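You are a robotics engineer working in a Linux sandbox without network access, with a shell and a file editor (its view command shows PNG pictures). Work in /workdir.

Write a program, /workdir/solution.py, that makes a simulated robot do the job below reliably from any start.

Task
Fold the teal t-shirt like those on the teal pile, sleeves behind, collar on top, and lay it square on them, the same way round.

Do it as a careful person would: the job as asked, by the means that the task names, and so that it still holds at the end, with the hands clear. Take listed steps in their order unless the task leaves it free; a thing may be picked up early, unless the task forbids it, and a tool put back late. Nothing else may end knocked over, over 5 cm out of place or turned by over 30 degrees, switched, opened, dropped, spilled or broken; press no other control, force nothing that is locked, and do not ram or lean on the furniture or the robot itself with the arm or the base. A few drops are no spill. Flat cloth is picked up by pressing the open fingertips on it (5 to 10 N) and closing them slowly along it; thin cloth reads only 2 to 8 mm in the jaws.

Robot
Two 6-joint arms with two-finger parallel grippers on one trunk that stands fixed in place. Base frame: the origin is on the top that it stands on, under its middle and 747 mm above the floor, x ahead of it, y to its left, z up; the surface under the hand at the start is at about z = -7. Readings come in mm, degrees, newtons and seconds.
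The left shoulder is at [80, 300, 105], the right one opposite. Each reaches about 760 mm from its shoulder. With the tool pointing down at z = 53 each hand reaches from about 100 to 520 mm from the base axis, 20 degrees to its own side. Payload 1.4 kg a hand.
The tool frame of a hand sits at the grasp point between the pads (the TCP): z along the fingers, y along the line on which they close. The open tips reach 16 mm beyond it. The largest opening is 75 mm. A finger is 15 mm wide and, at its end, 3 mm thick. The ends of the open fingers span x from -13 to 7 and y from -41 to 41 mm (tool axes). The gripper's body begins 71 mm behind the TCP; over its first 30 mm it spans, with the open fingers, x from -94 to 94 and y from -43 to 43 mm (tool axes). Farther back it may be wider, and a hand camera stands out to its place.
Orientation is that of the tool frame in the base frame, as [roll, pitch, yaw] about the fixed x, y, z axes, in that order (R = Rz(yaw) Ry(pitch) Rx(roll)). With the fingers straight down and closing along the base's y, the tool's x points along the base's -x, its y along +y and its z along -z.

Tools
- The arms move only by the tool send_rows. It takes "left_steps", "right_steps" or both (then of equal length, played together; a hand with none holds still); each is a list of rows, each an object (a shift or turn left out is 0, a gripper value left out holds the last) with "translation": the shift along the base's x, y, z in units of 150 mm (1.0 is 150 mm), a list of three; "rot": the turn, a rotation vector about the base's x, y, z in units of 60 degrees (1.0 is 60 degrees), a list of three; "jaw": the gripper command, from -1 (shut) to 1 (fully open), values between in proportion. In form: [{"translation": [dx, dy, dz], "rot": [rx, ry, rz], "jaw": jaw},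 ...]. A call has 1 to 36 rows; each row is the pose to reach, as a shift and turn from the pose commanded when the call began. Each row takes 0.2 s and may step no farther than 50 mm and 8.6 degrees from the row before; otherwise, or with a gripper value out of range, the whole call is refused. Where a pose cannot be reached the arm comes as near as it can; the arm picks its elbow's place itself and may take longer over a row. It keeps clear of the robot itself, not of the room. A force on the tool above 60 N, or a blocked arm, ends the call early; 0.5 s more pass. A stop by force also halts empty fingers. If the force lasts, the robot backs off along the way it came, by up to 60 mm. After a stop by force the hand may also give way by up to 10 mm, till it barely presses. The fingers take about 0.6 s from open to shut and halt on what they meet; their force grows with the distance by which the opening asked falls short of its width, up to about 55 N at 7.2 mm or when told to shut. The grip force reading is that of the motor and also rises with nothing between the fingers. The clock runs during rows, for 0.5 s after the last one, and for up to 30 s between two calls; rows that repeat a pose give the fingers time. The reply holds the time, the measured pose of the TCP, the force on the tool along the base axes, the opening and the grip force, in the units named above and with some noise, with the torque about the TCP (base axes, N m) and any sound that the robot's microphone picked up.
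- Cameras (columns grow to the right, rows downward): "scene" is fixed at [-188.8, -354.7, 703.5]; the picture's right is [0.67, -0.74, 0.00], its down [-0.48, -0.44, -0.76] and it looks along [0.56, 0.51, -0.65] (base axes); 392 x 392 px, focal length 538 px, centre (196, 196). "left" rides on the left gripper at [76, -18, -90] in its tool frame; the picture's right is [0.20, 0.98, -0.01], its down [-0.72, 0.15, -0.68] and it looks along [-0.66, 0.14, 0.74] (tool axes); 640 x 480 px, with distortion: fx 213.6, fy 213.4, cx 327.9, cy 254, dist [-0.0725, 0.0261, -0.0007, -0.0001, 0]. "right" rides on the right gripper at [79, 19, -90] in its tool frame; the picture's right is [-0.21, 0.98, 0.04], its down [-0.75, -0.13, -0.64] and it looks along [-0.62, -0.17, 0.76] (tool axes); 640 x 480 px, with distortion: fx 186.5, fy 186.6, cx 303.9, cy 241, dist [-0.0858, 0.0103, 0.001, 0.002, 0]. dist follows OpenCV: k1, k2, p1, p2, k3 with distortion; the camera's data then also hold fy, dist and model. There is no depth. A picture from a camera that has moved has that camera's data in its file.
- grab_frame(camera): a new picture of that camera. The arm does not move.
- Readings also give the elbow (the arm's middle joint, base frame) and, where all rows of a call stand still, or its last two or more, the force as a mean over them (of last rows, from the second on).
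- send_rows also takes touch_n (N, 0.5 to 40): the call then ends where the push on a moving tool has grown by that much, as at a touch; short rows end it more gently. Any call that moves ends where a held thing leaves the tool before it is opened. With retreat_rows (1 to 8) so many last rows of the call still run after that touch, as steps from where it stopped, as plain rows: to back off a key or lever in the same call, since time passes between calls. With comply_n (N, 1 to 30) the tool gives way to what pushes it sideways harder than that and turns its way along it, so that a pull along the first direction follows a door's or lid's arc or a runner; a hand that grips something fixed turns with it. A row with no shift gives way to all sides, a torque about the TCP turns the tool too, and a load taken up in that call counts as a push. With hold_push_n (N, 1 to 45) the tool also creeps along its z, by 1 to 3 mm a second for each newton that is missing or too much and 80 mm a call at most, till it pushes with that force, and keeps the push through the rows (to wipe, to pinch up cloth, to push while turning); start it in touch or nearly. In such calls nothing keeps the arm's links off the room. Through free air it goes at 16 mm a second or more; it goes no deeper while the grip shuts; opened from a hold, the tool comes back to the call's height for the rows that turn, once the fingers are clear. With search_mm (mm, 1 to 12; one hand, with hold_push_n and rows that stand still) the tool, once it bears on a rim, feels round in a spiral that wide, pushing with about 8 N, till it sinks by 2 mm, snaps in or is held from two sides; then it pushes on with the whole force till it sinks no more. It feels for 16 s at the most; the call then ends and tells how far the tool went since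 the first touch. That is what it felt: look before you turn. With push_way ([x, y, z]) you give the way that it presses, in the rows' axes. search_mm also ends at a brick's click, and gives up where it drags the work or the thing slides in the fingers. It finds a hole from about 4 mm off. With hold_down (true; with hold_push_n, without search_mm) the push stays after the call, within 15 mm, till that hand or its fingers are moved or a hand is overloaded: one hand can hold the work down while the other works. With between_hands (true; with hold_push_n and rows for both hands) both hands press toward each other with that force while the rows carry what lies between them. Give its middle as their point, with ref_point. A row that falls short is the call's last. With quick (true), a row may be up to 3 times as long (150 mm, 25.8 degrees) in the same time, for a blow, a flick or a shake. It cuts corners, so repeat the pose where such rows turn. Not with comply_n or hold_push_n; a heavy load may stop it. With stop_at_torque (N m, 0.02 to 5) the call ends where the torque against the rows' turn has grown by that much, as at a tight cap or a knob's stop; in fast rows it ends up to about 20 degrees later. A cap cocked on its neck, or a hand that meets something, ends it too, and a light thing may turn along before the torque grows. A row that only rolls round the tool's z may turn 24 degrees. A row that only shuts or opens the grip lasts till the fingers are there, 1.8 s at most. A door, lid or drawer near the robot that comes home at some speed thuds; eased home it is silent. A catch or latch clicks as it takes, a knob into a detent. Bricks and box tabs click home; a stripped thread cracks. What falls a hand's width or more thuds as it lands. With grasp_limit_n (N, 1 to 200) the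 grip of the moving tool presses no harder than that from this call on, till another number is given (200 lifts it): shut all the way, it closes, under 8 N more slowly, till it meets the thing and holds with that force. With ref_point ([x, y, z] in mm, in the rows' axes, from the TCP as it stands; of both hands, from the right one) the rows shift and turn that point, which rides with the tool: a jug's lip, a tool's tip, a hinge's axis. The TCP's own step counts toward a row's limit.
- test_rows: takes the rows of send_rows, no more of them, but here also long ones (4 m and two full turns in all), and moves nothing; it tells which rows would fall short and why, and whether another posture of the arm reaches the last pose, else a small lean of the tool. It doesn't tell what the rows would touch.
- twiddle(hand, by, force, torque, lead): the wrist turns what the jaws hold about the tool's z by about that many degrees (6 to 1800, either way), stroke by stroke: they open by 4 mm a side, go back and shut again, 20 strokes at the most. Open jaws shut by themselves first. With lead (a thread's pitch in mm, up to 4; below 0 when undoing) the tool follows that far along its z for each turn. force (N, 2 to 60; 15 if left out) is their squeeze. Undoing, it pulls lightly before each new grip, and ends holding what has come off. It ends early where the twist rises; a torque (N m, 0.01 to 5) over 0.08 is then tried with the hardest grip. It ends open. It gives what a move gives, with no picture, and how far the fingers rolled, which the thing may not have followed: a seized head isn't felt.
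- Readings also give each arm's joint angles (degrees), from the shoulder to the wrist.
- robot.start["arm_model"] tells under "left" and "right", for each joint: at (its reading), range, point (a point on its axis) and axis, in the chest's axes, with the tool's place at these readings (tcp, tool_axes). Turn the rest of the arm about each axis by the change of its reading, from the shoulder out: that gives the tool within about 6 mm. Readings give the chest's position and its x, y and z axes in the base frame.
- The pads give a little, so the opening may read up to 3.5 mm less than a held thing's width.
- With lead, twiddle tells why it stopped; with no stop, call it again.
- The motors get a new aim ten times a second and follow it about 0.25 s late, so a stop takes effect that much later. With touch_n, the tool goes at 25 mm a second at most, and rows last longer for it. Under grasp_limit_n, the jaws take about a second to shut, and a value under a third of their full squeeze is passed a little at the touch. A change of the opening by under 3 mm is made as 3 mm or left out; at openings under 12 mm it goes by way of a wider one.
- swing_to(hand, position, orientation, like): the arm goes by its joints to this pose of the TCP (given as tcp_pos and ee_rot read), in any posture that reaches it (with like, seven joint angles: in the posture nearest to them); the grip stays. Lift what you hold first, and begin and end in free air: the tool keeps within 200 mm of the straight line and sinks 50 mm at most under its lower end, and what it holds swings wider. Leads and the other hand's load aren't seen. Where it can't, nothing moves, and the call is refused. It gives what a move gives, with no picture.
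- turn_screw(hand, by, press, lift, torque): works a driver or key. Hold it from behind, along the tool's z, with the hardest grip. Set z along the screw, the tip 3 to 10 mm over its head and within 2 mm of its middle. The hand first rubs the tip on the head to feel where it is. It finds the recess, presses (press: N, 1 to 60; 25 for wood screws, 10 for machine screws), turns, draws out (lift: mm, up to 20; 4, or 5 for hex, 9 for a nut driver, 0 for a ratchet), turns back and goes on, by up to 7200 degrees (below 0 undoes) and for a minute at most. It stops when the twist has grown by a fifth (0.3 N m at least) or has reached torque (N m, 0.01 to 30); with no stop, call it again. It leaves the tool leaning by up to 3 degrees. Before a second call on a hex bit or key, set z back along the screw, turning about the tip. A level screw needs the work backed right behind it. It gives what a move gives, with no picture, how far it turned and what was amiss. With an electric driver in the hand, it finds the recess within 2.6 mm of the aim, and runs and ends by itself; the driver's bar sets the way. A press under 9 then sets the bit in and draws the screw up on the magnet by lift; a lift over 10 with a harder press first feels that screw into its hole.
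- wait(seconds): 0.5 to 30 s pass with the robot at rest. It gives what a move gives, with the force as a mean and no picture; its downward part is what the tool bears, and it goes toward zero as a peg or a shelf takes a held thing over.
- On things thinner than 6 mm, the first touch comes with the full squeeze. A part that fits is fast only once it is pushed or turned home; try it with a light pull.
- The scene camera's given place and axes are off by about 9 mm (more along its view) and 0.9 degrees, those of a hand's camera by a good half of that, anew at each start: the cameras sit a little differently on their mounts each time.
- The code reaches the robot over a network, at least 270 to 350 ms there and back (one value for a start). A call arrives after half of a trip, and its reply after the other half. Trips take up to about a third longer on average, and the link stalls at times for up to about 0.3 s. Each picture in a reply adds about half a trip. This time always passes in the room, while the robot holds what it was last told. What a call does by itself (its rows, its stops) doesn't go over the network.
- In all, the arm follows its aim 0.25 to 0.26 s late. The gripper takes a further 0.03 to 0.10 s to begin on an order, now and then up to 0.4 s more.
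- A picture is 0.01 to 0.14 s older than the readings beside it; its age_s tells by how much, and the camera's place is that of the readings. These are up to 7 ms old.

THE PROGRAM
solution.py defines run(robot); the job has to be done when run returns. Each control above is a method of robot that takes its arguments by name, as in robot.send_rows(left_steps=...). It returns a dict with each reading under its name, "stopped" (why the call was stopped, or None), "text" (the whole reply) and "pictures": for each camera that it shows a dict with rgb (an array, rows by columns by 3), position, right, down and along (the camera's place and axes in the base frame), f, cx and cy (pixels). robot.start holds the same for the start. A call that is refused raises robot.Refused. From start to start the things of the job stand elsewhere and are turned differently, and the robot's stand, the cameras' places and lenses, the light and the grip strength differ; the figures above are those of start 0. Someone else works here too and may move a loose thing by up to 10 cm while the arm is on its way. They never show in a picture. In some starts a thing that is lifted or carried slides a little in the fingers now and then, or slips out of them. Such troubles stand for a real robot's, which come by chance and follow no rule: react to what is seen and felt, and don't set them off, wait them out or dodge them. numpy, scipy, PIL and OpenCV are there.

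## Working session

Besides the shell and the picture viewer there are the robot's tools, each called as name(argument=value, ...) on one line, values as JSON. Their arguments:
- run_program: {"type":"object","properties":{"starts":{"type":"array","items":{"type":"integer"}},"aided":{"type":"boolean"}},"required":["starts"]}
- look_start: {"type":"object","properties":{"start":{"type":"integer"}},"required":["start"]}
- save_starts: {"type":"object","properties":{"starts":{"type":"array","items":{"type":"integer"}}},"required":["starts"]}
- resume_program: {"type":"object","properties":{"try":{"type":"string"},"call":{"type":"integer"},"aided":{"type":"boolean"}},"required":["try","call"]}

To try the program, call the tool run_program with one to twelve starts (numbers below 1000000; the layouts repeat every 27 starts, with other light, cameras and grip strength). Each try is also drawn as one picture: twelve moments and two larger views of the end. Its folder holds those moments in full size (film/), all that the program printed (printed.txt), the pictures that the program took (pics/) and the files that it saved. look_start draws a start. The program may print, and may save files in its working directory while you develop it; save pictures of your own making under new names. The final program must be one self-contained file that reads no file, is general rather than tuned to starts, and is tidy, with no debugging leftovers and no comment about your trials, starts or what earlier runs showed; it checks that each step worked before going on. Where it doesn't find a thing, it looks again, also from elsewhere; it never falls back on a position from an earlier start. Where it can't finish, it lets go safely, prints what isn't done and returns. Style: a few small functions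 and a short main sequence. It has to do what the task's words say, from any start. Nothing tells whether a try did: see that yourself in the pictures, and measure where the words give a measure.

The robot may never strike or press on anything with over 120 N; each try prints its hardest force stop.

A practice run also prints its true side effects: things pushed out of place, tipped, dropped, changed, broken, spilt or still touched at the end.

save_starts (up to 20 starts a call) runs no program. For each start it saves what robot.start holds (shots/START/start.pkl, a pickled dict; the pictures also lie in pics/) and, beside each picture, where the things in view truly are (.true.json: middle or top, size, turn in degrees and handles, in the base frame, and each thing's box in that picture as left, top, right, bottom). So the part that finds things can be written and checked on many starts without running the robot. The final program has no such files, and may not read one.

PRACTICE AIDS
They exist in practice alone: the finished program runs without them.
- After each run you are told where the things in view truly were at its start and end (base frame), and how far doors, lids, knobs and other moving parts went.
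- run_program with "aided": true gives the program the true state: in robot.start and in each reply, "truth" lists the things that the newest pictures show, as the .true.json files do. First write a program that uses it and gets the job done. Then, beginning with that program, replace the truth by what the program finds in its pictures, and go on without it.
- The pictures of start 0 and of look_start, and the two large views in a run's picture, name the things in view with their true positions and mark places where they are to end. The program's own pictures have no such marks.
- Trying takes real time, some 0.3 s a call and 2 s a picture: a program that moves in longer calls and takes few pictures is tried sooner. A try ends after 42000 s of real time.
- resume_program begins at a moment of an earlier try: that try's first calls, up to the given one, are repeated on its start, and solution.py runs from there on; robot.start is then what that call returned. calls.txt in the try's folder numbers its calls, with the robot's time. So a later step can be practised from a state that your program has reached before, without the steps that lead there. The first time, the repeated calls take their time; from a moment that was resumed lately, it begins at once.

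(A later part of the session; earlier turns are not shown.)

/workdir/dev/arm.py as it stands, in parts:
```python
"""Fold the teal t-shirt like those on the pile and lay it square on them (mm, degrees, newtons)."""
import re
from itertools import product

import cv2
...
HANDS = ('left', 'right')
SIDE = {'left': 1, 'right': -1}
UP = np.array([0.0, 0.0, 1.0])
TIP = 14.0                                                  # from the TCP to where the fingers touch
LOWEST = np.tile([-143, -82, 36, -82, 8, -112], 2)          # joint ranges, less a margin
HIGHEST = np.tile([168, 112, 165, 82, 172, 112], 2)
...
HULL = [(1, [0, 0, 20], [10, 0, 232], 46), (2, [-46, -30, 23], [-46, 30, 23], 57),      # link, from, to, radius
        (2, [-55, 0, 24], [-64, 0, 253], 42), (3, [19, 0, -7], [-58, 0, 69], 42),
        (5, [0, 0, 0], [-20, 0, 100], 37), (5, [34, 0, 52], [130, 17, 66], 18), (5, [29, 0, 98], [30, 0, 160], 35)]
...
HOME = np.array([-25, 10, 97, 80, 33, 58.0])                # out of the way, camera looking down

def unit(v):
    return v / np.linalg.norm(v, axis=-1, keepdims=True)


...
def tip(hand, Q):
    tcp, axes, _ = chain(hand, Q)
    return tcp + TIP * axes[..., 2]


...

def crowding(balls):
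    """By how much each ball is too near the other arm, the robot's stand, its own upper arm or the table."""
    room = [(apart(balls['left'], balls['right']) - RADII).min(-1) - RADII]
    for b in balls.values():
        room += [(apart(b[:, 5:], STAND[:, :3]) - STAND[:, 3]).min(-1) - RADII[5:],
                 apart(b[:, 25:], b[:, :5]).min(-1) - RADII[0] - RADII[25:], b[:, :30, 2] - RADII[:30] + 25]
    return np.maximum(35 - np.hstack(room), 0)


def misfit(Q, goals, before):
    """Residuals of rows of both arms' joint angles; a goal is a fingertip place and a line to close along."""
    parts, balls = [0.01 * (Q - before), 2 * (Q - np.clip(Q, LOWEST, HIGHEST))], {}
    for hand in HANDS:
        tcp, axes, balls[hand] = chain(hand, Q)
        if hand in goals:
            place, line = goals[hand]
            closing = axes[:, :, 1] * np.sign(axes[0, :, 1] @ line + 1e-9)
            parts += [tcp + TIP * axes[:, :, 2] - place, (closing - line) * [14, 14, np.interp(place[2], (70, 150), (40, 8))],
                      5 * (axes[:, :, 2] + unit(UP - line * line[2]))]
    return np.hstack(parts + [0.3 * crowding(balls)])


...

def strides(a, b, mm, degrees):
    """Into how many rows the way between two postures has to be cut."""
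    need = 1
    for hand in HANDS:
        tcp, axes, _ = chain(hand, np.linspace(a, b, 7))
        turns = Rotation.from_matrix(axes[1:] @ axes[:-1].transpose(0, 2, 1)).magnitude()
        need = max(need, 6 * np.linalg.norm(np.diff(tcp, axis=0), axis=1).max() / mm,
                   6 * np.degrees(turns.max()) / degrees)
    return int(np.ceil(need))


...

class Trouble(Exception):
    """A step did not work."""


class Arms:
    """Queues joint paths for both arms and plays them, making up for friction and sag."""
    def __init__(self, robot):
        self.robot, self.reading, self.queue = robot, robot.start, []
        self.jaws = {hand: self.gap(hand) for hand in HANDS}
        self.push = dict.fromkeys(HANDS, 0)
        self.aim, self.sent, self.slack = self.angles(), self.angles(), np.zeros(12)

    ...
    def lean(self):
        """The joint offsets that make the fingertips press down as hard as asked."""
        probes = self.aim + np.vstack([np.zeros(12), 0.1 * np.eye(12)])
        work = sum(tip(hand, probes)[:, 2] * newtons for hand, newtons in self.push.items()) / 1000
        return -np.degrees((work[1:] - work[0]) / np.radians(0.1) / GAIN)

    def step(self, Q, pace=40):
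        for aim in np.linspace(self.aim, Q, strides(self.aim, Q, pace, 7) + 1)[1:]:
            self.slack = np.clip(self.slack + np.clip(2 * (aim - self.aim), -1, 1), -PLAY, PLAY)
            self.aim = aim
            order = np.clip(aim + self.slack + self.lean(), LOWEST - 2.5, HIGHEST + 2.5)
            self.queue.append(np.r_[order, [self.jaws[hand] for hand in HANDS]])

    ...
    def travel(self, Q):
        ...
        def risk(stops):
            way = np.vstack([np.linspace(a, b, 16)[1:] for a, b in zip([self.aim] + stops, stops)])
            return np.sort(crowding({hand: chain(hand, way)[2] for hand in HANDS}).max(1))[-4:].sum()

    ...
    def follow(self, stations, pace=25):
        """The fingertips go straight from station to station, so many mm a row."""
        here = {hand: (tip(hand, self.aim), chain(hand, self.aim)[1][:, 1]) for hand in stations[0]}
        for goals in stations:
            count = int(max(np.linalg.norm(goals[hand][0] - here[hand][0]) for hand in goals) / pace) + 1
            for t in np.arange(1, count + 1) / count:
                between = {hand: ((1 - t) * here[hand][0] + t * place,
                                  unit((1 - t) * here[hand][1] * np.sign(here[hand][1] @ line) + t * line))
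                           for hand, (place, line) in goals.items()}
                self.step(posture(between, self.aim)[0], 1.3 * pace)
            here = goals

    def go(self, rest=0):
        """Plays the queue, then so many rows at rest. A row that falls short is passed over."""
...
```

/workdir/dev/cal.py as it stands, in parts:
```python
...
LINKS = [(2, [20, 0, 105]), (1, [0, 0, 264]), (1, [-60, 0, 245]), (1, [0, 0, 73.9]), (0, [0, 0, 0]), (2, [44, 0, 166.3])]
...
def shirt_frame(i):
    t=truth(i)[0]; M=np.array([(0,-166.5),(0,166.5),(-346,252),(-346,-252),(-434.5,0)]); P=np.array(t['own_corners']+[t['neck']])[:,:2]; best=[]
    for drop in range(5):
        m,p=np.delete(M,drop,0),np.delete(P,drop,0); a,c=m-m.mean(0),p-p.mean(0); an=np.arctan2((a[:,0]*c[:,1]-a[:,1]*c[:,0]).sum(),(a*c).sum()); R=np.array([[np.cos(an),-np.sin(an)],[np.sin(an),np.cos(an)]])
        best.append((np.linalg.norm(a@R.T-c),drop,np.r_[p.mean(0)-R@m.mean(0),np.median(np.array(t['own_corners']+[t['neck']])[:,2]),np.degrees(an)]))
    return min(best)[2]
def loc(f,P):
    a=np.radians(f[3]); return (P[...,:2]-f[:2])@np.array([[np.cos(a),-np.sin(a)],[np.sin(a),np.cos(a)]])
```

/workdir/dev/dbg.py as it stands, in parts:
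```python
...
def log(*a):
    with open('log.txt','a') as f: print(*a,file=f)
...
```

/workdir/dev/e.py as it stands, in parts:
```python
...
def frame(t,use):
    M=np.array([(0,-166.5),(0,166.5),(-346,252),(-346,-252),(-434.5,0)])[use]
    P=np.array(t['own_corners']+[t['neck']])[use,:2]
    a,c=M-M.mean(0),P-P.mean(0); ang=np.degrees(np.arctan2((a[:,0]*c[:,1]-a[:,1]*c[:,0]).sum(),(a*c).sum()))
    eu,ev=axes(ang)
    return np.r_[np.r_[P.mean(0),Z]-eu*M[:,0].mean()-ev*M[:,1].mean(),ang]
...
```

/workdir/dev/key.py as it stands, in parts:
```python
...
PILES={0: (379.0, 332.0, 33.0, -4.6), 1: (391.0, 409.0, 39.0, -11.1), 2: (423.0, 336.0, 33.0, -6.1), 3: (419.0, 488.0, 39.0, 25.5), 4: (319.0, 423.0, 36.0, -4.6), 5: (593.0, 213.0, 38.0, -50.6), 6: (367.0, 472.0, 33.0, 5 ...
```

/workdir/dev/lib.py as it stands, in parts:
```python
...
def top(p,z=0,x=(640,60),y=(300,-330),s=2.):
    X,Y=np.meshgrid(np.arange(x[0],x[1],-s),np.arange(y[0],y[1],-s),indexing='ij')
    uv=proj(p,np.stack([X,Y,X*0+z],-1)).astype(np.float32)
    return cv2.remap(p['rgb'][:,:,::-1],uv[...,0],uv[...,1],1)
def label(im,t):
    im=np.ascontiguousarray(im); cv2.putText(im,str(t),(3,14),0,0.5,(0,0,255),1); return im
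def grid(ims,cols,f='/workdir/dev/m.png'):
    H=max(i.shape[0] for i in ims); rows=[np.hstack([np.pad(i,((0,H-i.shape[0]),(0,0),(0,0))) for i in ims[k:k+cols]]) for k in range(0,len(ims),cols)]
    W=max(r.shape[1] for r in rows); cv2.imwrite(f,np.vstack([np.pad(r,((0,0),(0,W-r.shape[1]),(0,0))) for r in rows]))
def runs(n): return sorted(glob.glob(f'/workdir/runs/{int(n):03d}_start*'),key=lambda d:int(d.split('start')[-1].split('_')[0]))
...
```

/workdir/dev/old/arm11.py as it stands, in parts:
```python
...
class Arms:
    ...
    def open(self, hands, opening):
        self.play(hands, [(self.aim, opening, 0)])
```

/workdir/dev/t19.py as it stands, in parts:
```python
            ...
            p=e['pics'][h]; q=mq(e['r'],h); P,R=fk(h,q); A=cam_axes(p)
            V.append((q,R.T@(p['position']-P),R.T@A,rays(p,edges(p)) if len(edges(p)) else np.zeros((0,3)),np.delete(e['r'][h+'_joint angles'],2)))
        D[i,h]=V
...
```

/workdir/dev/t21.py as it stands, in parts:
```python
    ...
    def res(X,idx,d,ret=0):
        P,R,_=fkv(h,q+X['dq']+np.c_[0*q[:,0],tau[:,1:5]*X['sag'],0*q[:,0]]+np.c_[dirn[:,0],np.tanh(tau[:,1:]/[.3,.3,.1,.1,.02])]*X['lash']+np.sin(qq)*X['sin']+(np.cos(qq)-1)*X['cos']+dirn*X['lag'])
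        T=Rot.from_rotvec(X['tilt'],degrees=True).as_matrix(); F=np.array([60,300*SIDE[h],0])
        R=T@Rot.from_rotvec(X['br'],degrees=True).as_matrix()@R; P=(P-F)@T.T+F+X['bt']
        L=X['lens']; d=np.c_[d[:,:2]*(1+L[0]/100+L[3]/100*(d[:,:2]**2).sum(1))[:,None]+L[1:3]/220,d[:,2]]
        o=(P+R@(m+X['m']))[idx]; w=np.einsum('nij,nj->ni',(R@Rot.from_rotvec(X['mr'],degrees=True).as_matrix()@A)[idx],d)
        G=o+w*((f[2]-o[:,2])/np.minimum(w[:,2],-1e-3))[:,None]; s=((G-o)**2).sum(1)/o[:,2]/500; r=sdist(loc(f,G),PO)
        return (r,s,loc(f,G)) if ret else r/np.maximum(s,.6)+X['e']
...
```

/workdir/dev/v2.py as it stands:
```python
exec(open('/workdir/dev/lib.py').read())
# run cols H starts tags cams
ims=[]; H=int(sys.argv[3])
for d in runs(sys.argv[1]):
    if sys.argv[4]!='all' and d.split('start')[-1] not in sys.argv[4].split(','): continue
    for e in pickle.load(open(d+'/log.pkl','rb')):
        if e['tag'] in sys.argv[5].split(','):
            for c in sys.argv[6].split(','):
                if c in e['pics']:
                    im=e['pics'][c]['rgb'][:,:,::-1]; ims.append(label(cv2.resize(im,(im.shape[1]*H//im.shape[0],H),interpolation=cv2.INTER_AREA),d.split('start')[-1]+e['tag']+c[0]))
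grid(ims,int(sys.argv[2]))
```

View /workdir/dev/m.png

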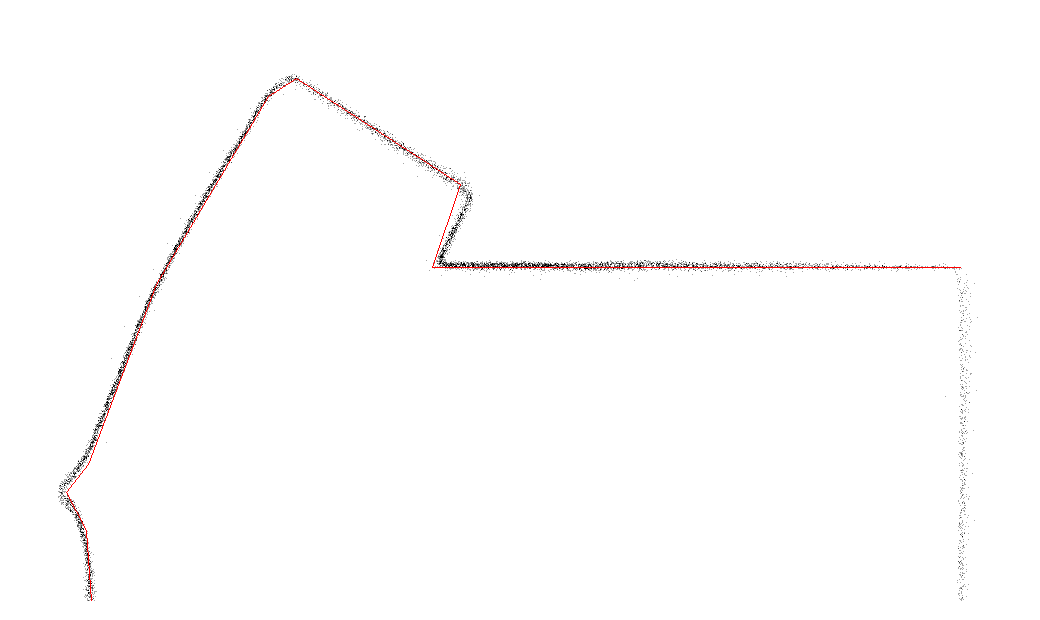

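```bash
cd /workdir; for i in 0 1 4 8 12 17; do echo "== $i"; grep -h -E "^(hover|shut|up|over|out|laid)" runs/016_start$i/log.txt | sed -E 's/real [0-9]+ sim [0-9.]+//; s/\| ([lr]) \[[^]]*\] err/\1/g; s/gap [0-9.]+ [0-9]+N//g; s/\.( |\])/\1/g' | tr -s ' ' | awk '{printf "%s; ", $0} END {print ""}'; done; grep -c STOP runs/016*/log.txt | tr '\n' ' '; cd dev; python3 v2.py 16 6 200 0,4,7,12 hang,over,out,laid,end,end2 scene
```

```text
== 0
hover l [ 2 -0 -5] Fz 2.6 r [-3 -3 3] Fz 3.7 ; shut l [ 1 -1 -1] Fz 6.8 r [ 0 1 -4] Fz 4.8 ; up l [-2 -2 2] Fz 4.6 r [-5 3 1] Fz 2.7 ; hover r [ 2 -5 -1] Fz 2.3 l [ 2 -1 1] Fz 3.0 ; shut r [-4 2 -4] Fz 4.7 l [ 1 -4 5] Fz 13.5 ; up l [-9 3 -5] Fz -3.6 r [ 6 1 -6] Fz -4.4 ; over l [-6 -1 -8] Fz 7.0 r [ 7 -3 -4] Fz 2.4 ; out l [-0 1 3] Fz 1.6 r [ 8 2 -23] Fz 0.5 ; laid l [-1 5 6] Fz -2.2 r [-2 5 1] Fz -0.4 ; 
== 1
hover l [ 1 1 -3] Fz 1.8 r [-1 -3 4] Fz 1.8 ; shut l [ 2 -1 -1] Fz 8.7 r [-0 -1 -1] Fz 7.2 ; up l [-2 1 2] Fz 3.8 r [-5 4 -0] Fz 3.3 ; hover r [ 8 -5 -2] Fz 2.2 l [ 1 4 -3] Fz 2.3 ; shut r [ 1 -1 1] Fz 9.4 l [ 0 -5 9] Fz 13.6 ; up l [-10 1 4] Fz 6.1 r [ 4 -2 -6] Fz -5.0 ; over l [-6 -1 -6] Fz 8.9 r [ 6 -6 -8] Fz 2.2 ; out l [-2 0 1] Fz 3.4 r [16 -3 0] Fz -4.1 ; laid l [-0 1 8] Fz -2.6 r [-1 -1 -4] Fz -2.4 ; 
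== 4
hover l [ 3 -1 -1] Fz 2.0 r [-1 -1 3] Fz 2.6 ; shut l [-1 1 -1] Fz 9.1 r [-1 -1 -2] Fz 7.1 ; up l [-2 -3 3] Fz 3.9 r [-4 2 1] Fz 3.7 ; hover r [ 2 -4 3] Fz 1.7 l [ 2 1 -1] Fz 1.4 ; shut r [3 4 2] Fz 9.3 l [2 1 3] Fz 10.4 ; up l [-8 -1 1] Fz 1.1 r [ 9 -3 -1] Fz -6.1 ; over l [-8 -1 -3] Fz 0.2 r [ 9 -5 -1] Fz 3.0 ; out l [-5 1 -5] Fz 2.5 r [ 14 2 -23] Fz 1.0 ; laid l [-1 4 2] Fz -0.5 r [2 6 3] Fz 0.8 ; 
== 8
hover l [-1 1 -1] Fz 3.3 r [-1 -1 5] Fz 3.2 ; shut l [ 0 -1 -2] Fz 8.6 r [1 1 1] Fz 8.6 ; up l [-2 -4 0] Fz 2.2 r [-3 4 1] Fz 3.3 ; hover r [ 1 -5 2] Fz 3.9 l [ 3 1 -0] Fz 2.0 ; shut r [5 4 7] Fz 7.7 l [ 2 -5 4] Fz 9.9 ; hover l [-1 -1 3] Fz -2.4 ; shut l [ 6 -6 3] Fz 9.3 ; up l [-10 -0 -14] Fz -2.5 r [ 2 -1 -9] Fz -1.3 ; over l [ -7 -3 -12] Fz 3.2 r [ 4 -5 -5] Fz 2.4 ; out l [-8 1 -6] Fz 1.8 r [ 8 -0 -24] Fz 0.7 ; laid l [-0 5 8] Fz -2.6 r [-5 7 6] Fz 1.4 ; 
== 12
hover l [ 1 -0 2] Fz 1.8 r [-3 -3 1] Fz 2.8 ; shut l [ 2 -1 -1] Fz 10.0 r [ 1 0 -2] Fz 6.5 ; up l [-3 -0 1] Fz 3.4 r [-3 3 2] Fz 4.1 ; hover r [ 3 -5 -2] Fz 2.2 l [ -0 2 -15] Fz 0.8 ; shut r [3 2 4] Fz 12.2 l [ 0 -3 7] Fz 9.7 ; up l [-8 -1 15] Fz -3.5 r [ 6 1 -2] Fz -4.7 ; over l [ -5 -10 5] Fz -1.1 r [ 7 -2 -4] Fz 2.4 ; out l [-4 5 0] Fz -5.9 r [ 8 0 -29] Fz 0.7 ; laid l [-2 8 10] Fz -2.3 r [-2 5 4] Fz -0.4 ; 
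== 17
hover l [ 0 1 -1] Fz 3.1 r [-5 1 4] Fz 1.6 ; shut l [ 2 -1 -1] Fz 8.9 r [-0 2 -2] Fz 7.6 ; up l [-1 -4 2] Fz 4.7 r [-1 4 3] Fz 3.8 ; hover r [ 4 -4 -0] Fz 2.1 l [ 4 -1 9] Fz 0.9 ; shut r [ 2 -3 3] Fz 10.1 l [ 3 -4 9] Fz 12.5 ; up l [-12 -3 -14] Fz 7.2 r [10 -5 -5] Fz 6.3 ; over l [-12 -1 -9] Fz -6.8 r [ 9 -6 -8] Fz 3.4 ; out l [ 0 5 -7] Fz 4.2 r [19 -3 5] Fz 0.4 ; laid l [1 2 1] Fz -2.1 r [-2 2 2] Fz -2.2 ; 
runs/016_start0/log.txt:0 runs/016_start1/log.txt:0 runs/016_start10/log.txt:0 runs/016_start11/log.txt:0 runs/016_start12/log.txt:0 runs/016_start15/log.txt:0 runs/016_start17/log.txt:0 runs/016_start2/log.txt:0 runs/016_start25/log.txt:0 runs/016_start4/log.txt:0 runs/016_start7/log.txt:0 runs/016_start8/log.txt:1 
```

View /workdir/dev/m.png

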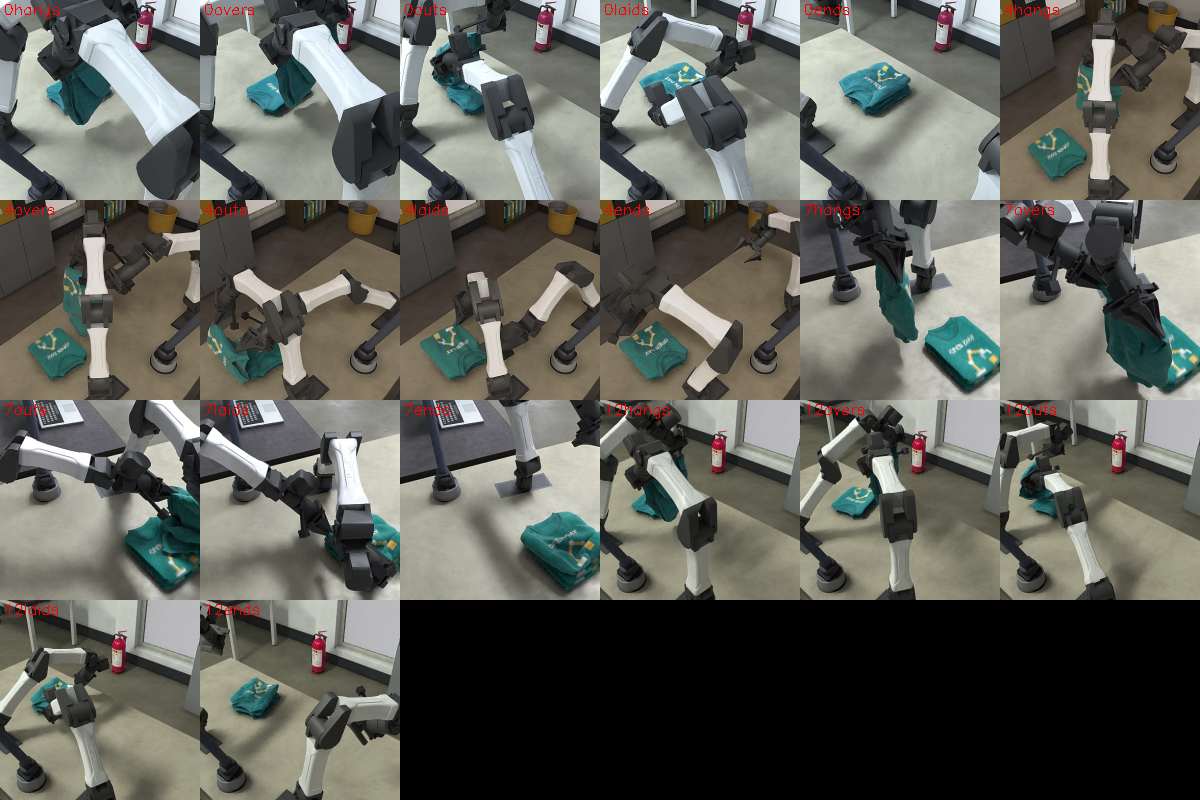

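```bash
cd /workdir/dev && python3 - <<'E'
exec(open('cal.py').read())
ims=[]
for i in (16,5,9,3):
    L=pickle.load(open(f'../runs/006_start{i}/log.pkl','rb')); S=[]
    for e in L:
        for h in SIDE:
            if h in e['pics']:
                im=top(e['pics'][h],x=(900,-150),y=(750,-750),s=2.8).astype(np.float32); im[im.max(2)<1]=np.nan; S.append(im)
    im=np.nan_to_num(np.nanpercentile(np.array(S[::2]+S[1::4])[:,::2,::2],65,axis=0)).astype(np.uint8); im=cv2.resize(im,None,fx=2,fy=2)
    for x,y in ((60,300),(60,-300),(0,0),(390,290),(290,10)): cv2.circle(im,(int((750-y)/2.8),int((900-x)/2.8)),4,(0,0,255),-1)
    ims.append(label(im,i))
grid(ims,2)
E
```

```text
numpy/lib/_nanfunctions_impl.py:1617: RuntimeWarning: All-NaN slice encountered
  return fnb._ureduce(a,
```

View /workdir/dev/m.png

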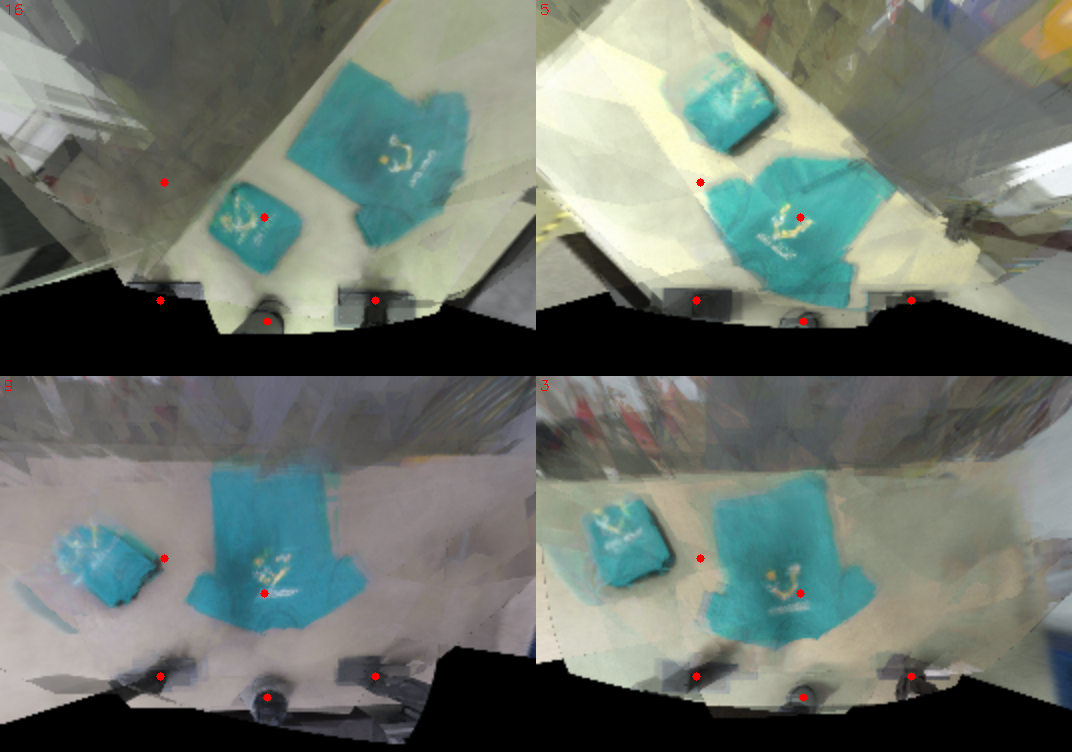

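```bash
cd /workdir/dev
cp arm.py old/arm16.py; cp e.py old/e16.py; python3 - <<'E'
s=open('arm.py').read()
head=s[:s.index('def unit(')].replace("import re\n","import re\nfrom collections import namedtuple\n")
body='''Goal = namedtuple('Goal', 'place line ahead', defaults=[TIP])   # a point on the tool's axis, and how the jaws lie


class Trouble(Exception):
    """A step did not work."""


def unit(v):
    return v / np.linalg.norm(v, axis=-1, keepdims=True)


def heading(degrees, rise=0):
    a, b = np.radians([degrees, rise])
    return np.array([np.cos(a) * np.cos(b), np.sin(a) * np.cos(b), np.sin(b)])


def turned(vectors):
    return Rotation.from_rotvec(vectors, degrees=True).as_matrix()


def foot(hand):
    return np.array([60.0, 300.0 * SIDE[hand], 0.0])


def joints(hands):
    return np.repeat([hand in hands for hand in HANDS], 6)


def lifted(goals, mm):
    return {hand: goal._replace(place=goal.place + mm * UP) for hand, goal in goals.items()}


def apart(a, b):
    return np.linalg.norm(a[..., :, None, :] - b[..., None, :, :], axis=-1)


'''+s[s.index('def crowding('):s.index('def misfit(')]+'''class Model:
    """The arms' geometry. Each has errors: of its six joints, its foot's place, its camera's place and turn."""

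    def __init__(self, errors=np.zeros((2, 15))):
        self.errors = dict(zip(HANDS, errors))

    def chain(self, hand, Q):
        """A hand's TCP and tool axes, and the balls that wrap its arm, at a posture or at rows of postures."""
        s, error = -SIDE[hand], self.errors[hand]
        angles = (Q[..., joints([hand])] + error[:6] - [0, 0, 0, 0, 90, 0]) * [s, 1, 1, 1, s, s]
        place, axes, links = foot(hand) + error[6:9], np.eye(3), []
        for (axis, link), angle in zip(LINKS, np.moveaxis(angles, -1, 0)):
            axes = axes @ turned(np.multiply.outer(angle, np.eye(3)[axis]))
            links.append((place[..., None, :], np.swapaxes(axes * [1, s, 1], -1, -2)))
            place = place + axes @ link
        balls = [links[k][0] + np.linspace(a, b, 5) @ links[k][1] for k, a, b, _ in HULL]
        return place, axes, np.concatenate(balls, -2)

    def tip(self, hand, Q):
        tcp, axes, _ = self.chain(hand, Q)
        return tcp + TIP * axes[..., 2]

    def misfit(self, Q, goals, before):
        """Residuals of rows of both arms' joint angles; how the jaws slant counts most near the table."""
        parts, balls = [0.01 * (Q - before), 2 * (Q - np.clip(Q, LOWEST, HIGHEST))], {}
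        for hand in HANDS:
            tcp, axes, balls[hand] = self.chain(hand, Q)
            if hand in goals:
                place, line, ahead = goals[hand]
                closing = axes[:, :, 1] * np.sign(axes[0, :, 1] @ line + 1e-9)
                parts += [tcp + ahead * axes[:, :, 2] - place, 5 * (axes[:, :, 2] + unit(UP - line * line[2])),
                          (closing - line) * [14, 14, np.interp(place[2] + ahead, (85, 165), (40, 8))]]
        return np.hstack(parts + [0.3 * crowding(balls)])

    def posture(self, goals, before, rounds=12):
        """Joint angles of both arms, near those before, that meet the goals best, and their cost."""
        free = np.eye(12)[joints(goals)]
        Q = before
        for _ in range(rounds):
            r = self.misfit(np.vstack([Q, Q + 0.05 * free]), goals, before)
            J = (r[1:] - r[0]) / 0.05
            steps = [np.linalg.solve(J @ J.T + damp * np.eye(len(J)), -J @ r[0]) for damp in (0.003, 0.03, 0.3, 3, 30)]
            trials = Q + np.vstack(steps + [0.3 * steps[0], 0.3 * steps[2], 0 * steps[0]]) @ free
            costs = (self.misfit(trials, goals, before) ** 2).sum(1)
            Q = trials[costs.argmin()]
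            if costs[-1] - costs.min() < 0.02:
                break
        return Q, costs.min()

    def best_posture(self, stations):
        """The posture at the first of the stations from which the arms get through all of them best, and the cost."""
        options = []
        for rolls in product((-80, 80), repeat=len(stations[0])):
            way = [self.posture(stations[0], first_guess(stations[0], rolls), 60)]
            for goals in stations[1:]:
                way.append(self.posture(goals, way[-1][0], 30))
            options.append((way[0][0], sum(cost for _, cost in way)))
        return min(options, key=lambda option: option[1])


def first_guess(goals, rolls):
    guess = {hand: HOME for hand in HANDS}
    for (hand, goal), roll in zip(goals.items(), rolls):
        x, y, _ = goal.place - foot(hand)
        far = (np.hypot(x, y) + TIP - goal.ahead) / 500
        guess[hand] = [-SIDE[hand] * np.degrees(np.arctan2(y, x)), 70 * far - 30, 150 - 80 * far, 55, 90, roll]
    return np.hstack([guess[hand] for hand in HANDS])


'''
rest=s[s.index('def strides('):]
rest=rest.replace('''class Trouble(Exception):
    """A step did not work."""


''','')
rest=rest.replace("tcp, axes, _ = chain(hand,","tcp, axes, _ = Model().chain(hand,")
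rest=rest.replace("self.robot, self.reading, self.queue = robot, robot.start, []","self.robot, self.reading, self.model, self.queue = robot, robot.start, Model(), []")
rest=rest.replace("sum(tip(hand, probes)","sum(self.model.tip(hand, probes)").replace("{hand: chain(hand, way)[2]","{hand: self.model.chain(hand, way)[2]")
a=rest.index("        here = {hand: (tip(hand"); b=rest.index("    def go(")
rest=rest[:a]+'''        here = {hand: Goal(self.model.tip(hand, self.aim), self.model.chain(hand, self.aim)[1][:, 1]) for hand in HANDS}
        for goals in stations:
            count = int(max(np.linalg.norm(goals[hand].place - here[hand].place) for hand in goals) / pace) + 1
            for t in np.arange(1, count + 1) / count:
                between = {hand: Goal((1 - t) * here[hand].place + t * place,
                                      unit((1 - t) * here[hand].line * np.sign(here[hand].line @ line) + t * line))
                           for hand, (place, line, _) in goals.items()}
                self.step(self.model.posture(between, self.aim)[0], 1.3 * pace)
            here = goals

'''+rest[b:]
open('a1.py','w').write(head.rstrip('\n')+'\n'+body+rest)
E
cat > a2.py <<'E'


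# ---------------------------------------------------------------- seeing

CUT = np.array([(0, 0), (-3, 35), (-14, 54), (-2, 69), (32, 158), (88, 253), (102, 262), (189, 204), (173, 167),
                (435, 167)])                                # half a t-shirt: mm down from the neck, mm to the side
CUT = np.vstack([CUT, CUT[:0:-1] * [1, -1]])
STENCIL = cv2.fillPoly(np.zeros((1600, 1800), np.uint8), [(2 * CUT + [450, 800]).astype(np.int32)], 1)
BEYOND = (ndimage.distance_transform_edt(1 - STENCIL) - ndimage.distance_transform_edt(STENCIL)) / 2
ARM_DOUBT = np.tile([0.5, 0.6, 0.8, 3, 2, 3, 12, 8, 5, 4, 4, 4, 0.6, 0.6, 0.6], 2)
CELL = 8
FLOOR = np.stack(np.meshgrid(np.arange(-100, 1000, CELL), np.arange(-900, 900, CELL), [0], indexing='ij'), -1)[:, :, 0]
View = namedtuple('View', 'hand Q picture mount axes colours rays')


class Piece(namedtuple('Piece', 'x y z angle size length width height')):
    """A shirt on the table: its neck, its way to the hem, its scale, and the box that it is folded into."""

    def at(self, down, side, up=0):
        return np.array(self[:3]) + down * heading(self.angle) + side * heading(self.angle + 90) + up * UP

    def own(self, points):
        return (points - self[:3]) @ heading(self.angle), (points - self[:3]) @ heading(self.angle + 90)

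    def middle(self):
        return self.at(self.length / 2, 0)

    def moved(self, middle, angle):
        x, y, _ = middle - self.length / 2 * heading(angle)
        return self._replace(x=x, y=y, angle=angle)

    def beyond(self, points):
        """How far points lie outside the outline."""
        down, side = self.own(points)
        cut = ndimage.map_coordinates(BEYOND, [2 * side / self.size + 800, 2 * down / self.size + 450],
                                      order=1, mode='nearest')
        return np.max([cut, down - self.length, abs(side) - self.width / 2], 0)

    def missed(self, eyes, rays):
        """How far lines of sight pass outside the piece."""
        return np.min([self.beyond(landing(eyes, rays, self.z + part * self.height)) for part in (0.1, 0.5, 0.9)], 0)


def landing(eyes, rays, z):
    return eyes + rays * ((z - eyes[:, 2]) / np.minimum(rays[:, 2], -1e-3))[:, None]


def colours_of(rgb):
    """1 where a picture is teal, -1 where it shows something else that is light, 0 where it is dark."""
    r, g, b = cv2.split(cv2.GaussianBlur(rgb.astype(np.float32), (0, 0), 0.8))
    teal = (np.minimum(g, 1.2 * b) - r > 0.2 * (g + r + 12)) & (b < 1.6 * g)
    return np.where(teal, 1, -1.0 * (r > 95)).astype(np.float32)


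def sample(image, pixels):
    return ndimage.map_coordinates(image.astype(np.float32), [pixels[..., 1], pixels[..., 0]], order=1)


def rim_pixels(rgb, colours):
    """Where teal borders on something light, to a fraction of a pixel."""
    teal = (colours > 0).astype(np.uint8)
    rims = [rim[::6, 0] for rim in cv2.findContours(teal, cv2.RETR_EXTERNAL, cv2.CHAIN_APPROX_NONE)[0] if len(rim) > 60]
    pixels = np.vstack(rims + [np.zeros((1, 2))])
    slopes = np.gradient(cv2.GaussianBlur(teal.astype(np.float32), (0, 0), 2))
    out = -unit(np.stack([sample(slope, pixels) for slope in slopes[::-1]], 1) + 1e-9)
    red = sample(rgb[..., 0], pixels[:, None] + out[:, None] * np.linspace(-4, 4, 17)[:, None])
    inner, outer = red[:, :2].mean(1, keepdims=True), red[:, -2:].mean(1, keepdims=True)
    shift = np.clip((outer - red) / np.maximum(outer - inner, 1), 0, 1).sum(1, keepdims=True) / 2 - 4.25
    light = outer[:, 0] > 0.85 * sample(rgb[..., 1], pixels - 4 * out)
    return (pixels + shift * out)[light & (pixels > 4).all(1) & (pixels < np.array(teal.shape[::-1]) - 5).all(1)]


def lens(picture):
    f = picture['f']
    matrix = [[f, 0, picture['cx'] - 0.5], [0, picture.get('fy', f), picture['cy'] - 0.5], [0, 0, 1]]
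    return np.array(matrix, float), np.array(picture.get('dist', np.zeros(5)), float)


def view_of(hand, Q, picture):
    """A picture with its camera's place and axes and its rays along the teal rims, all in the tool's frame."""
    tcp, tool, _ = Model().chain(hand, Q)
    left, _, right = np.linalg.svd(np.array([picture['right'], picture['down'], picture['along']]).T)
    axes, colours = tool.T @ left @ right, colours_of(picture['rgb'])
    pixels = np.vstack([[0, 0], rim_pixels(picture['rgb'], colours)])
    flat = cv2.undistortPointsIter(pixels[:, None], *lens(picture), None, None, (3, 60, 1e-6))[1:, 0]
    rays = np.c_[flat, np.ones(len(flat))] @ axes.T
    return View(hand, Q, picture, tool.T @ (picture['position'] - tcp), axes, colours, rays)


def cameras(model, views):
    """For each view, the camera's true place and the turn from the tool's frame, as given, to the base's."""
    places, turns = np.zeros((len(views), 3)), np.zeros((len(views), 3, 3))
    for hand, error in model.errors.items():
        mine = [view.hand == hand for view in views]
        tcp, tool, _ = model.chain(hand, np.array([view.Q for view in views]))
        places[mine] = (tcp + np.einsum('nij,nj->ni', tool, [view.mount + error[9:12] for view in views]))[mine]
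        turns[mine] = tool[mine] @ turned(error[12:])
    return places, turns


def sight_lines(model, views):
    places, turns = cameras(model, views)
    return (np.repeat(places, [len(view.rays) for view in views], 0),
            np.vstack([view.rays @ turn.T for view, turn in zip(views, turns)]))


def top_view(model, views, z):
    """The colours of the level z as the views show them together, on the cells of FLOOR."""
    votes = []
    for view, place, turn in zip(views, *cameras(model, views)):
        points = (FLOOR + z * UP - place).reshape(-1, 3) @ turn @ view.axes
        pixels = cv2.projectPoints(points, np.zeros(3), np.zeros(3), *lens(view.picture))[0][:, 0]
        ahead = unit(points)[:, 2] > 0.45
        votes.append(np.where(ahead, sample(view.colours, pixels), 0) * place[2] / np.linalg.norm(points, axis=1))
    return (np.sum(votes, 0) / (np.abs(votes).sum(0) + 0.3)).reshape(FLOOR.shape[:2]).astype(np.float32)


def search(colours, piece):
    """The piece where it covers most teal and least else in a top view, and how much of it is teal there."""
    cells = FLOOR[:91, :91] - FLOOR[45, 45]
    options = []
    for angle in range(-180, 180, 5):
        shape = (piece.moved(np.zeros(3), angle).beyond(cells) < 0).astype(np.float32)
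        cover = cv2.filter2D(colours, -1, shape / shape.sum(), borderType=cv2.BORDER_CONSTANT)
        options.append((piece.moved(FLOOR.reshape(-1, 3)[cover.argmax()], angle), cover.max()))
    return max(options, key=lambda option: option[1])


def rims_of(model, views, piece, others=(), within=60):
    """The views with only those rays that can belong to the piece."""
    kept = []
    for view in views:
        eyes, rays = sight_lines(model, [view])
        off = piece.missed(eyes, rays)
        near = (abs(off) < within) & (blur(eyes, rays) < 2.5)
        kept.append(view._replace(rays=view.rays[np.all([near] + [off < o.missed(eyes, rays) for o in others], 0)]))
    return kept


def blur(eyes, rays):
    """About how many millimetres of the table half a pixel covers."""
    return np.maximum(eyes[:, 2] / np.minimum(unit(rays)[:, 2], -1e-3) ** 2 / 500, 0.6)


def fit(model, views, piece, doubt, arm_doubt=()):
    """Fits the piece to the rims, and the arms' errors too if these are in doubt. Gives model, piece and cost."""
    free, known = np.flatnonzero(doubt), sight_lines(model, views)
    weights = 1 / blur(*known)

    def unpack(x):
        guess = Model((x[len(free):] * arm_doubt).reshape(2, -1)) if len(arm_doubt) else model
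        return guess, Piece(*(piece + x[:len(free)] @ np.diag(doubt)[free]))

    def residuals(x, noise):
        guess, shape = unpack(x)
        off = shape.missed(*(known if guess is model else sight_lines(guess, views))) * weights - 1
        return np.r_[0.25 * noise * np.sign(off) * np.sqrt(np.log1p((off / noise) ** 2)), x]

    x = np.zeros(len(free) + len(arm_doubt))
    for noise in (20, 6, 2):
        result = least_squares(residuals, x, args=(noise,), max_nfev=15)
        x = result.x
    return *unpack(x), result.cost


def find_things(views):
    """The arms' true geometry, the open shirt and the pile, from views of all the table."""
    model = Model()
    colours = top_view(model, views, 0)
    shirt, cover = search(colours, Piece(0, 0, 0, 0, 1, 500, 600, 2))
    if cover < 0.5:
        raise Trouble('the open t-shirt was not found')
    pile, _ = search(np.where(shirt.beyond(FLOOR) < 20, -1, colours), Piece(0, 0, 0, 0, 1, 215, 190, 38))
    for within in (70, 20):
        model, shirt, _ = fit(model, rims_of(model, views, shirt, [pile], within), shirt._replace(z=0, size=1),
                              Piece(50, 50, 10, 10, 0.01, 0, 0, 0), ARM_DOUBT)
    pile = pile._replace(z=shirt.z, size=shirt.size)
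    pile, cover = search(np.where(shirt.beyond(FLOOR) < 10, -1, top_view(model, views, pile.z + 30)), pile)
    if cover < 0.7:
        raise Trouble('the pile was not found')
    rims = rims_of(model, views, pile, [shirt], 40)
    ways = [fit(model, rims, pile.moved(pile.middle(), (pile.angle + turn) % 360 - 180),
                Piece(20, 20, 0, 15, 0, 10, 10, 8)) for turn in range(0, 360, 90)]
    return model, shirt, min(ways, key=lambda way: way[2])[1]
E
cat > t22.py <<'E'
exec(open('cal.py').read()); import time
G={}; exec(open('a1.py').read()+open('a2.py').read(),G); exec(open('key.py').read())
def tru(i):
    f=shirt_frame(i); a=np.radians(f[3]); s=np.r_[f[0]-434.5*np.cos(a),f[1]-434.5*np.sin(a),f[2]-1,f[3]]
    p=PILES[i%27]; a=np.radians(p[3]); return s,np.r_[p[0]-97*np.cos(a),p[1]-97*np.sin(a),s[2],p[3]]
def rel(s,p): return np.r_[loc(s,np.array(p[:2])),p[3]-s[3]]
if __name__=='__main__':
  for d in runs(sys.argv[1]):
    i=int(d.split('start')[-1]); L=pickle.load(open(d+'/log.pkl','rb')); t0=time.time()
    L=[e for e in L if e['tag'] in sys.argv[3:] or len(sys.argv)<4][::int(sys.argv[2])]
    V=[G['view_of'](h,np.hstack([np.delete(e['r'][k+'_joint angles'],2) for k in SIDE]),e['pics'][h]) for e in L for h in SIDE if h in e['pics']]
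    m,s,p=G['find_things'](V); ts,tp=tru(i)
    print(i,len(V),'shirt err',s[:4]-ts,f'{s.size:.3f}','pile rel err',rel(s,p)-rel(ts,tp),np.array(p[5:]),f'{time.time()-t0:.0f}s',flush=True)
E
export OMP_NUM_THREADS=1 OPENBLAS_NUM_THREADS=1; (python3 t22.py 17 6 > /tmp/a 2>&1 & python3 t22.py 6 1 > /tmp/b 2>&1; wait); cat /tmp/a /tmp/b
```

```text
Traceback (most recent call last):
  File "/workdir/dev/t22.py", line 12, in <module>
    m,s,p=G['find_things'](V); ts,tp=tru(i)
          ~~~~~~~~~~~~~~~~^^^
  File "<string>", line 428, in find_things
Trouble: the pile was not found
Traceback (most recent call last):
  File "/workdir/dev/t22.py", line 12, in <module>
    m,s,p=G['find_things'](V); ts,tp=tru(i)
          ~~~~~~~~~~~~~~~~^^^
  File "<string>", line 428, in find_things
Trouble: the pile was not found
```

```bash
cd /workdir/dev && python3 - <<'E'
__name__='x'; exec(open('t22.py').read()); globals().update({k:G[k] for k in ('view_of','top_view','Model','search','Piece','fit','rims_of','ARM_DOUBT','FLOOR')})
ims=[]
for n,st,i in ((6,1,0),(17,6,0),(6,1,16),(6,1,5)):
    L=pickle.load(open(f'../runs/{n:03d}_start{i}/log.pkl','rb'))[::st]
    V=[view_of(h,np.hstack([np.delete(e['r'][k+'_joint angles'],2) for k in SIDE]),e['pics'][h]) for e in L for h in SIDE if h in e['pics']]
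    c=top_view(Model(),V,0); s,cv=search(c,Piece(0,0,0,0,1,500,600,2)); print(np.array(s),cv,tru(i)[0],[len(v.rays) for v in V])
    ims.append(cv2.resize(np.dstack([(c+1)*127,(c+1)*127,(s.beyond(FLOOR)<0)*200]).astype(np.uint8)[::-1,::-1],None,fx=2,fy=2))
grid(ims,2)
E
```

```text
[114.0 -68.0   0.0   0.0   1.0 500.0 600.0   2.0] 0.7908528 [116.9 -67.7  -6.0   1.1] [159, 161, 180, 175, 181, 160, 262, 108, 142, 144, 90, 178, 170, 188, 146, 207, 154, 187, 264, 157]
[122.0 -68.0   0.0   0.0   1.0 500.0 600.0   2.0] 0.7880371 [116.9 -67.7  -6.0   1.1] [192, 148, 138, 198, 259, 175, 220, 129, 198, 183, 221, 136]
[ 356.6 -504.8    0.0   55.0    1.0  500.0  600.0    2.0] 0.7545723 [ 374.6 -503.0   -5.0   57.9] [143, 204, 117, 194, 215, 191, 195, 186, 200, 201, 111, 270, 211, 180, 192, 166, 220, 108, 414, 185]
[132.5 148.7   0.0 -40.0   1.0 500.0 600.0   2.0] 0.6156222 [141.9 134.3  -1.0 -37.2] [194, 127, 113, 144, 154, 159, 161, 155, 221, 208, 158, 166, 162, 133, 155, 243, 104, 135, 196, 175]
```

View /workdir/dev/m.png

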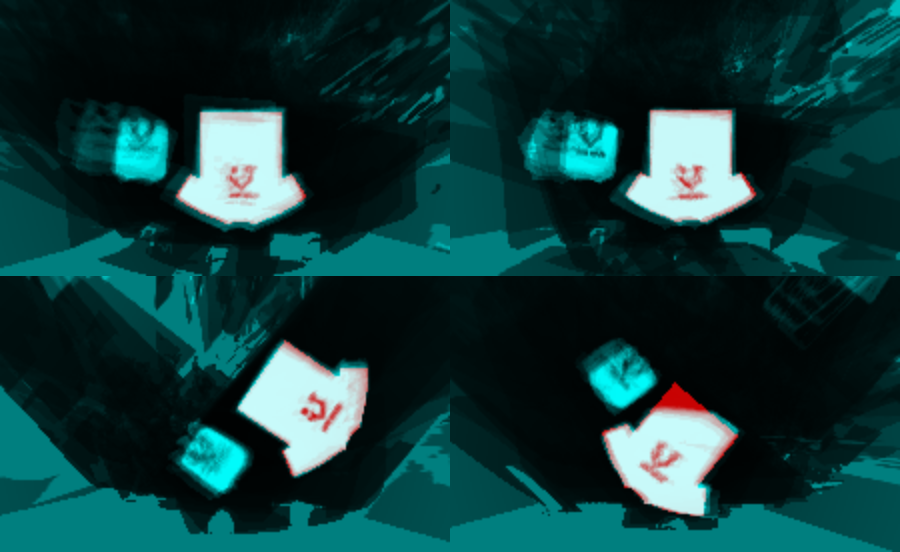

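```bash
cd /workdir/dev && python3 - <<'E'
s=open('a2.py').read()
s=s.replace('''    return np.where(teal, 1, -1.0 * (r > 95)).astype(np.float32)
''','''    return cv2.fillPoly(-(r > 95).astype(np.float32), outlines(teal), 1)
''').replace('''def colours_of(rgb):
    """1 where a picture is teal,''','''def outlines(mask):
    found, _ = cv2.findContours(mask.astype(np.uint8), cv2.RETR_EXTERNAL, cv2.CHAIN_APPROX_NONE)
    return [outline[:, 0] for outline in found if len(outline) > 60]


def colours_of(rgb):
    """1 where a picture shows teal cloth,''').replace('''    teal = (colours > 0).astype(np.uint8)
    rims = [rim[::6, 0] for rim in cv2.findContours(teal, cv2.RETR_EXTERNAL, cv2.CHAIN_APPROX_NONE)[0] if len(rim) > 60]
    pixels = np.vstack(rims + [np.zeros((1, 2))])
''','''    teal = colours > 0
    pixels = np.vstack([outline[::6] for outline in outlines(teal)] + [np.zeros((1, 2))])
''').replace("cover < 0.7","cover < 0.5")
open('a2.py','w').write(s)
E
export OMP_NUM_THREADS=1 OPENBLAS_NUM_THREADS=1; (python3 t22.py 17 6 > /tmp/a 2>&1 & python3 t22.py 6 1 > /tmp/b 2>&1; wait); cat /tmp/a /tmp/b
```

```text
0 12 shirt err [-1.2 -4.9 -0.5  0.0] 1.001 pile rel err [ 1.2  5.4 -2.9] [ 187.6  179.4   35.9] 4s
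Traceback (most recent call last):
  File "/workdir/dev/t22.py", line 12, in <module>
    m,s,p=G['find_things'](V); ts,tp=tru(i)
          ~~~~~~~~~~~~~~~~^^^
  File "<string>", line 432, in find_things
Trouble: the pile was not found
0 20 shirt err [-1.8 -3.5 -0.2 -0.2] 0.996 pile rel err [ 8.0 -4.3 -0.1] [ 189.0  176.9   33.1] 5s
Traceback (most recent call last):
  File "/workdir/dev/t22.py", line 12, in <module>
    m,s,p=G['find_things'](V); ts,tp=tru(i)
          ~~~~~~~~~~~~~~~~^^^
  File "<string>", line 432, in find_things
Trouble: the pile was not found
```

```bash
cd /workdir/dev && python3 - <<'E'
__name__='x'; exec(open('t22.py').read()); globals().update({k:G[k] for k in ('view_of','top_view','Model','search','Piece','fit','rims_of','ARM_DOUBT','FLOOR','rim_pixels')})
ims=[]
for n,st,i in ((6,1,0),(6,1,1),(17,6,1)):
    L=pickle.load(open(f'../runs/{n:03d}_start{i}/log.pkl','rb'))[::st]
    V=[view_of(h,np.hstack([np.delete(e['r'][k+'_joint angles'],2) for k in SIDE]),e['pics'][h]) for e in L for h in SIDE if h in e['pics']]
    for v in V[4:6]:
        im=v.picture['rgb'][:,:,::-1].copy(); im[v.colours==0]//=3; im[v.colours>0,1]=255
        for p in rim_pixels(v.picture['rgb'],v.colours): cv2.circle(im,tuple(p.round().astype(int).tolist()),1,(0,0,255),-1)
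        ims.append(im[:330])
grid(ims,2)
E
```

```text
(no output)
```

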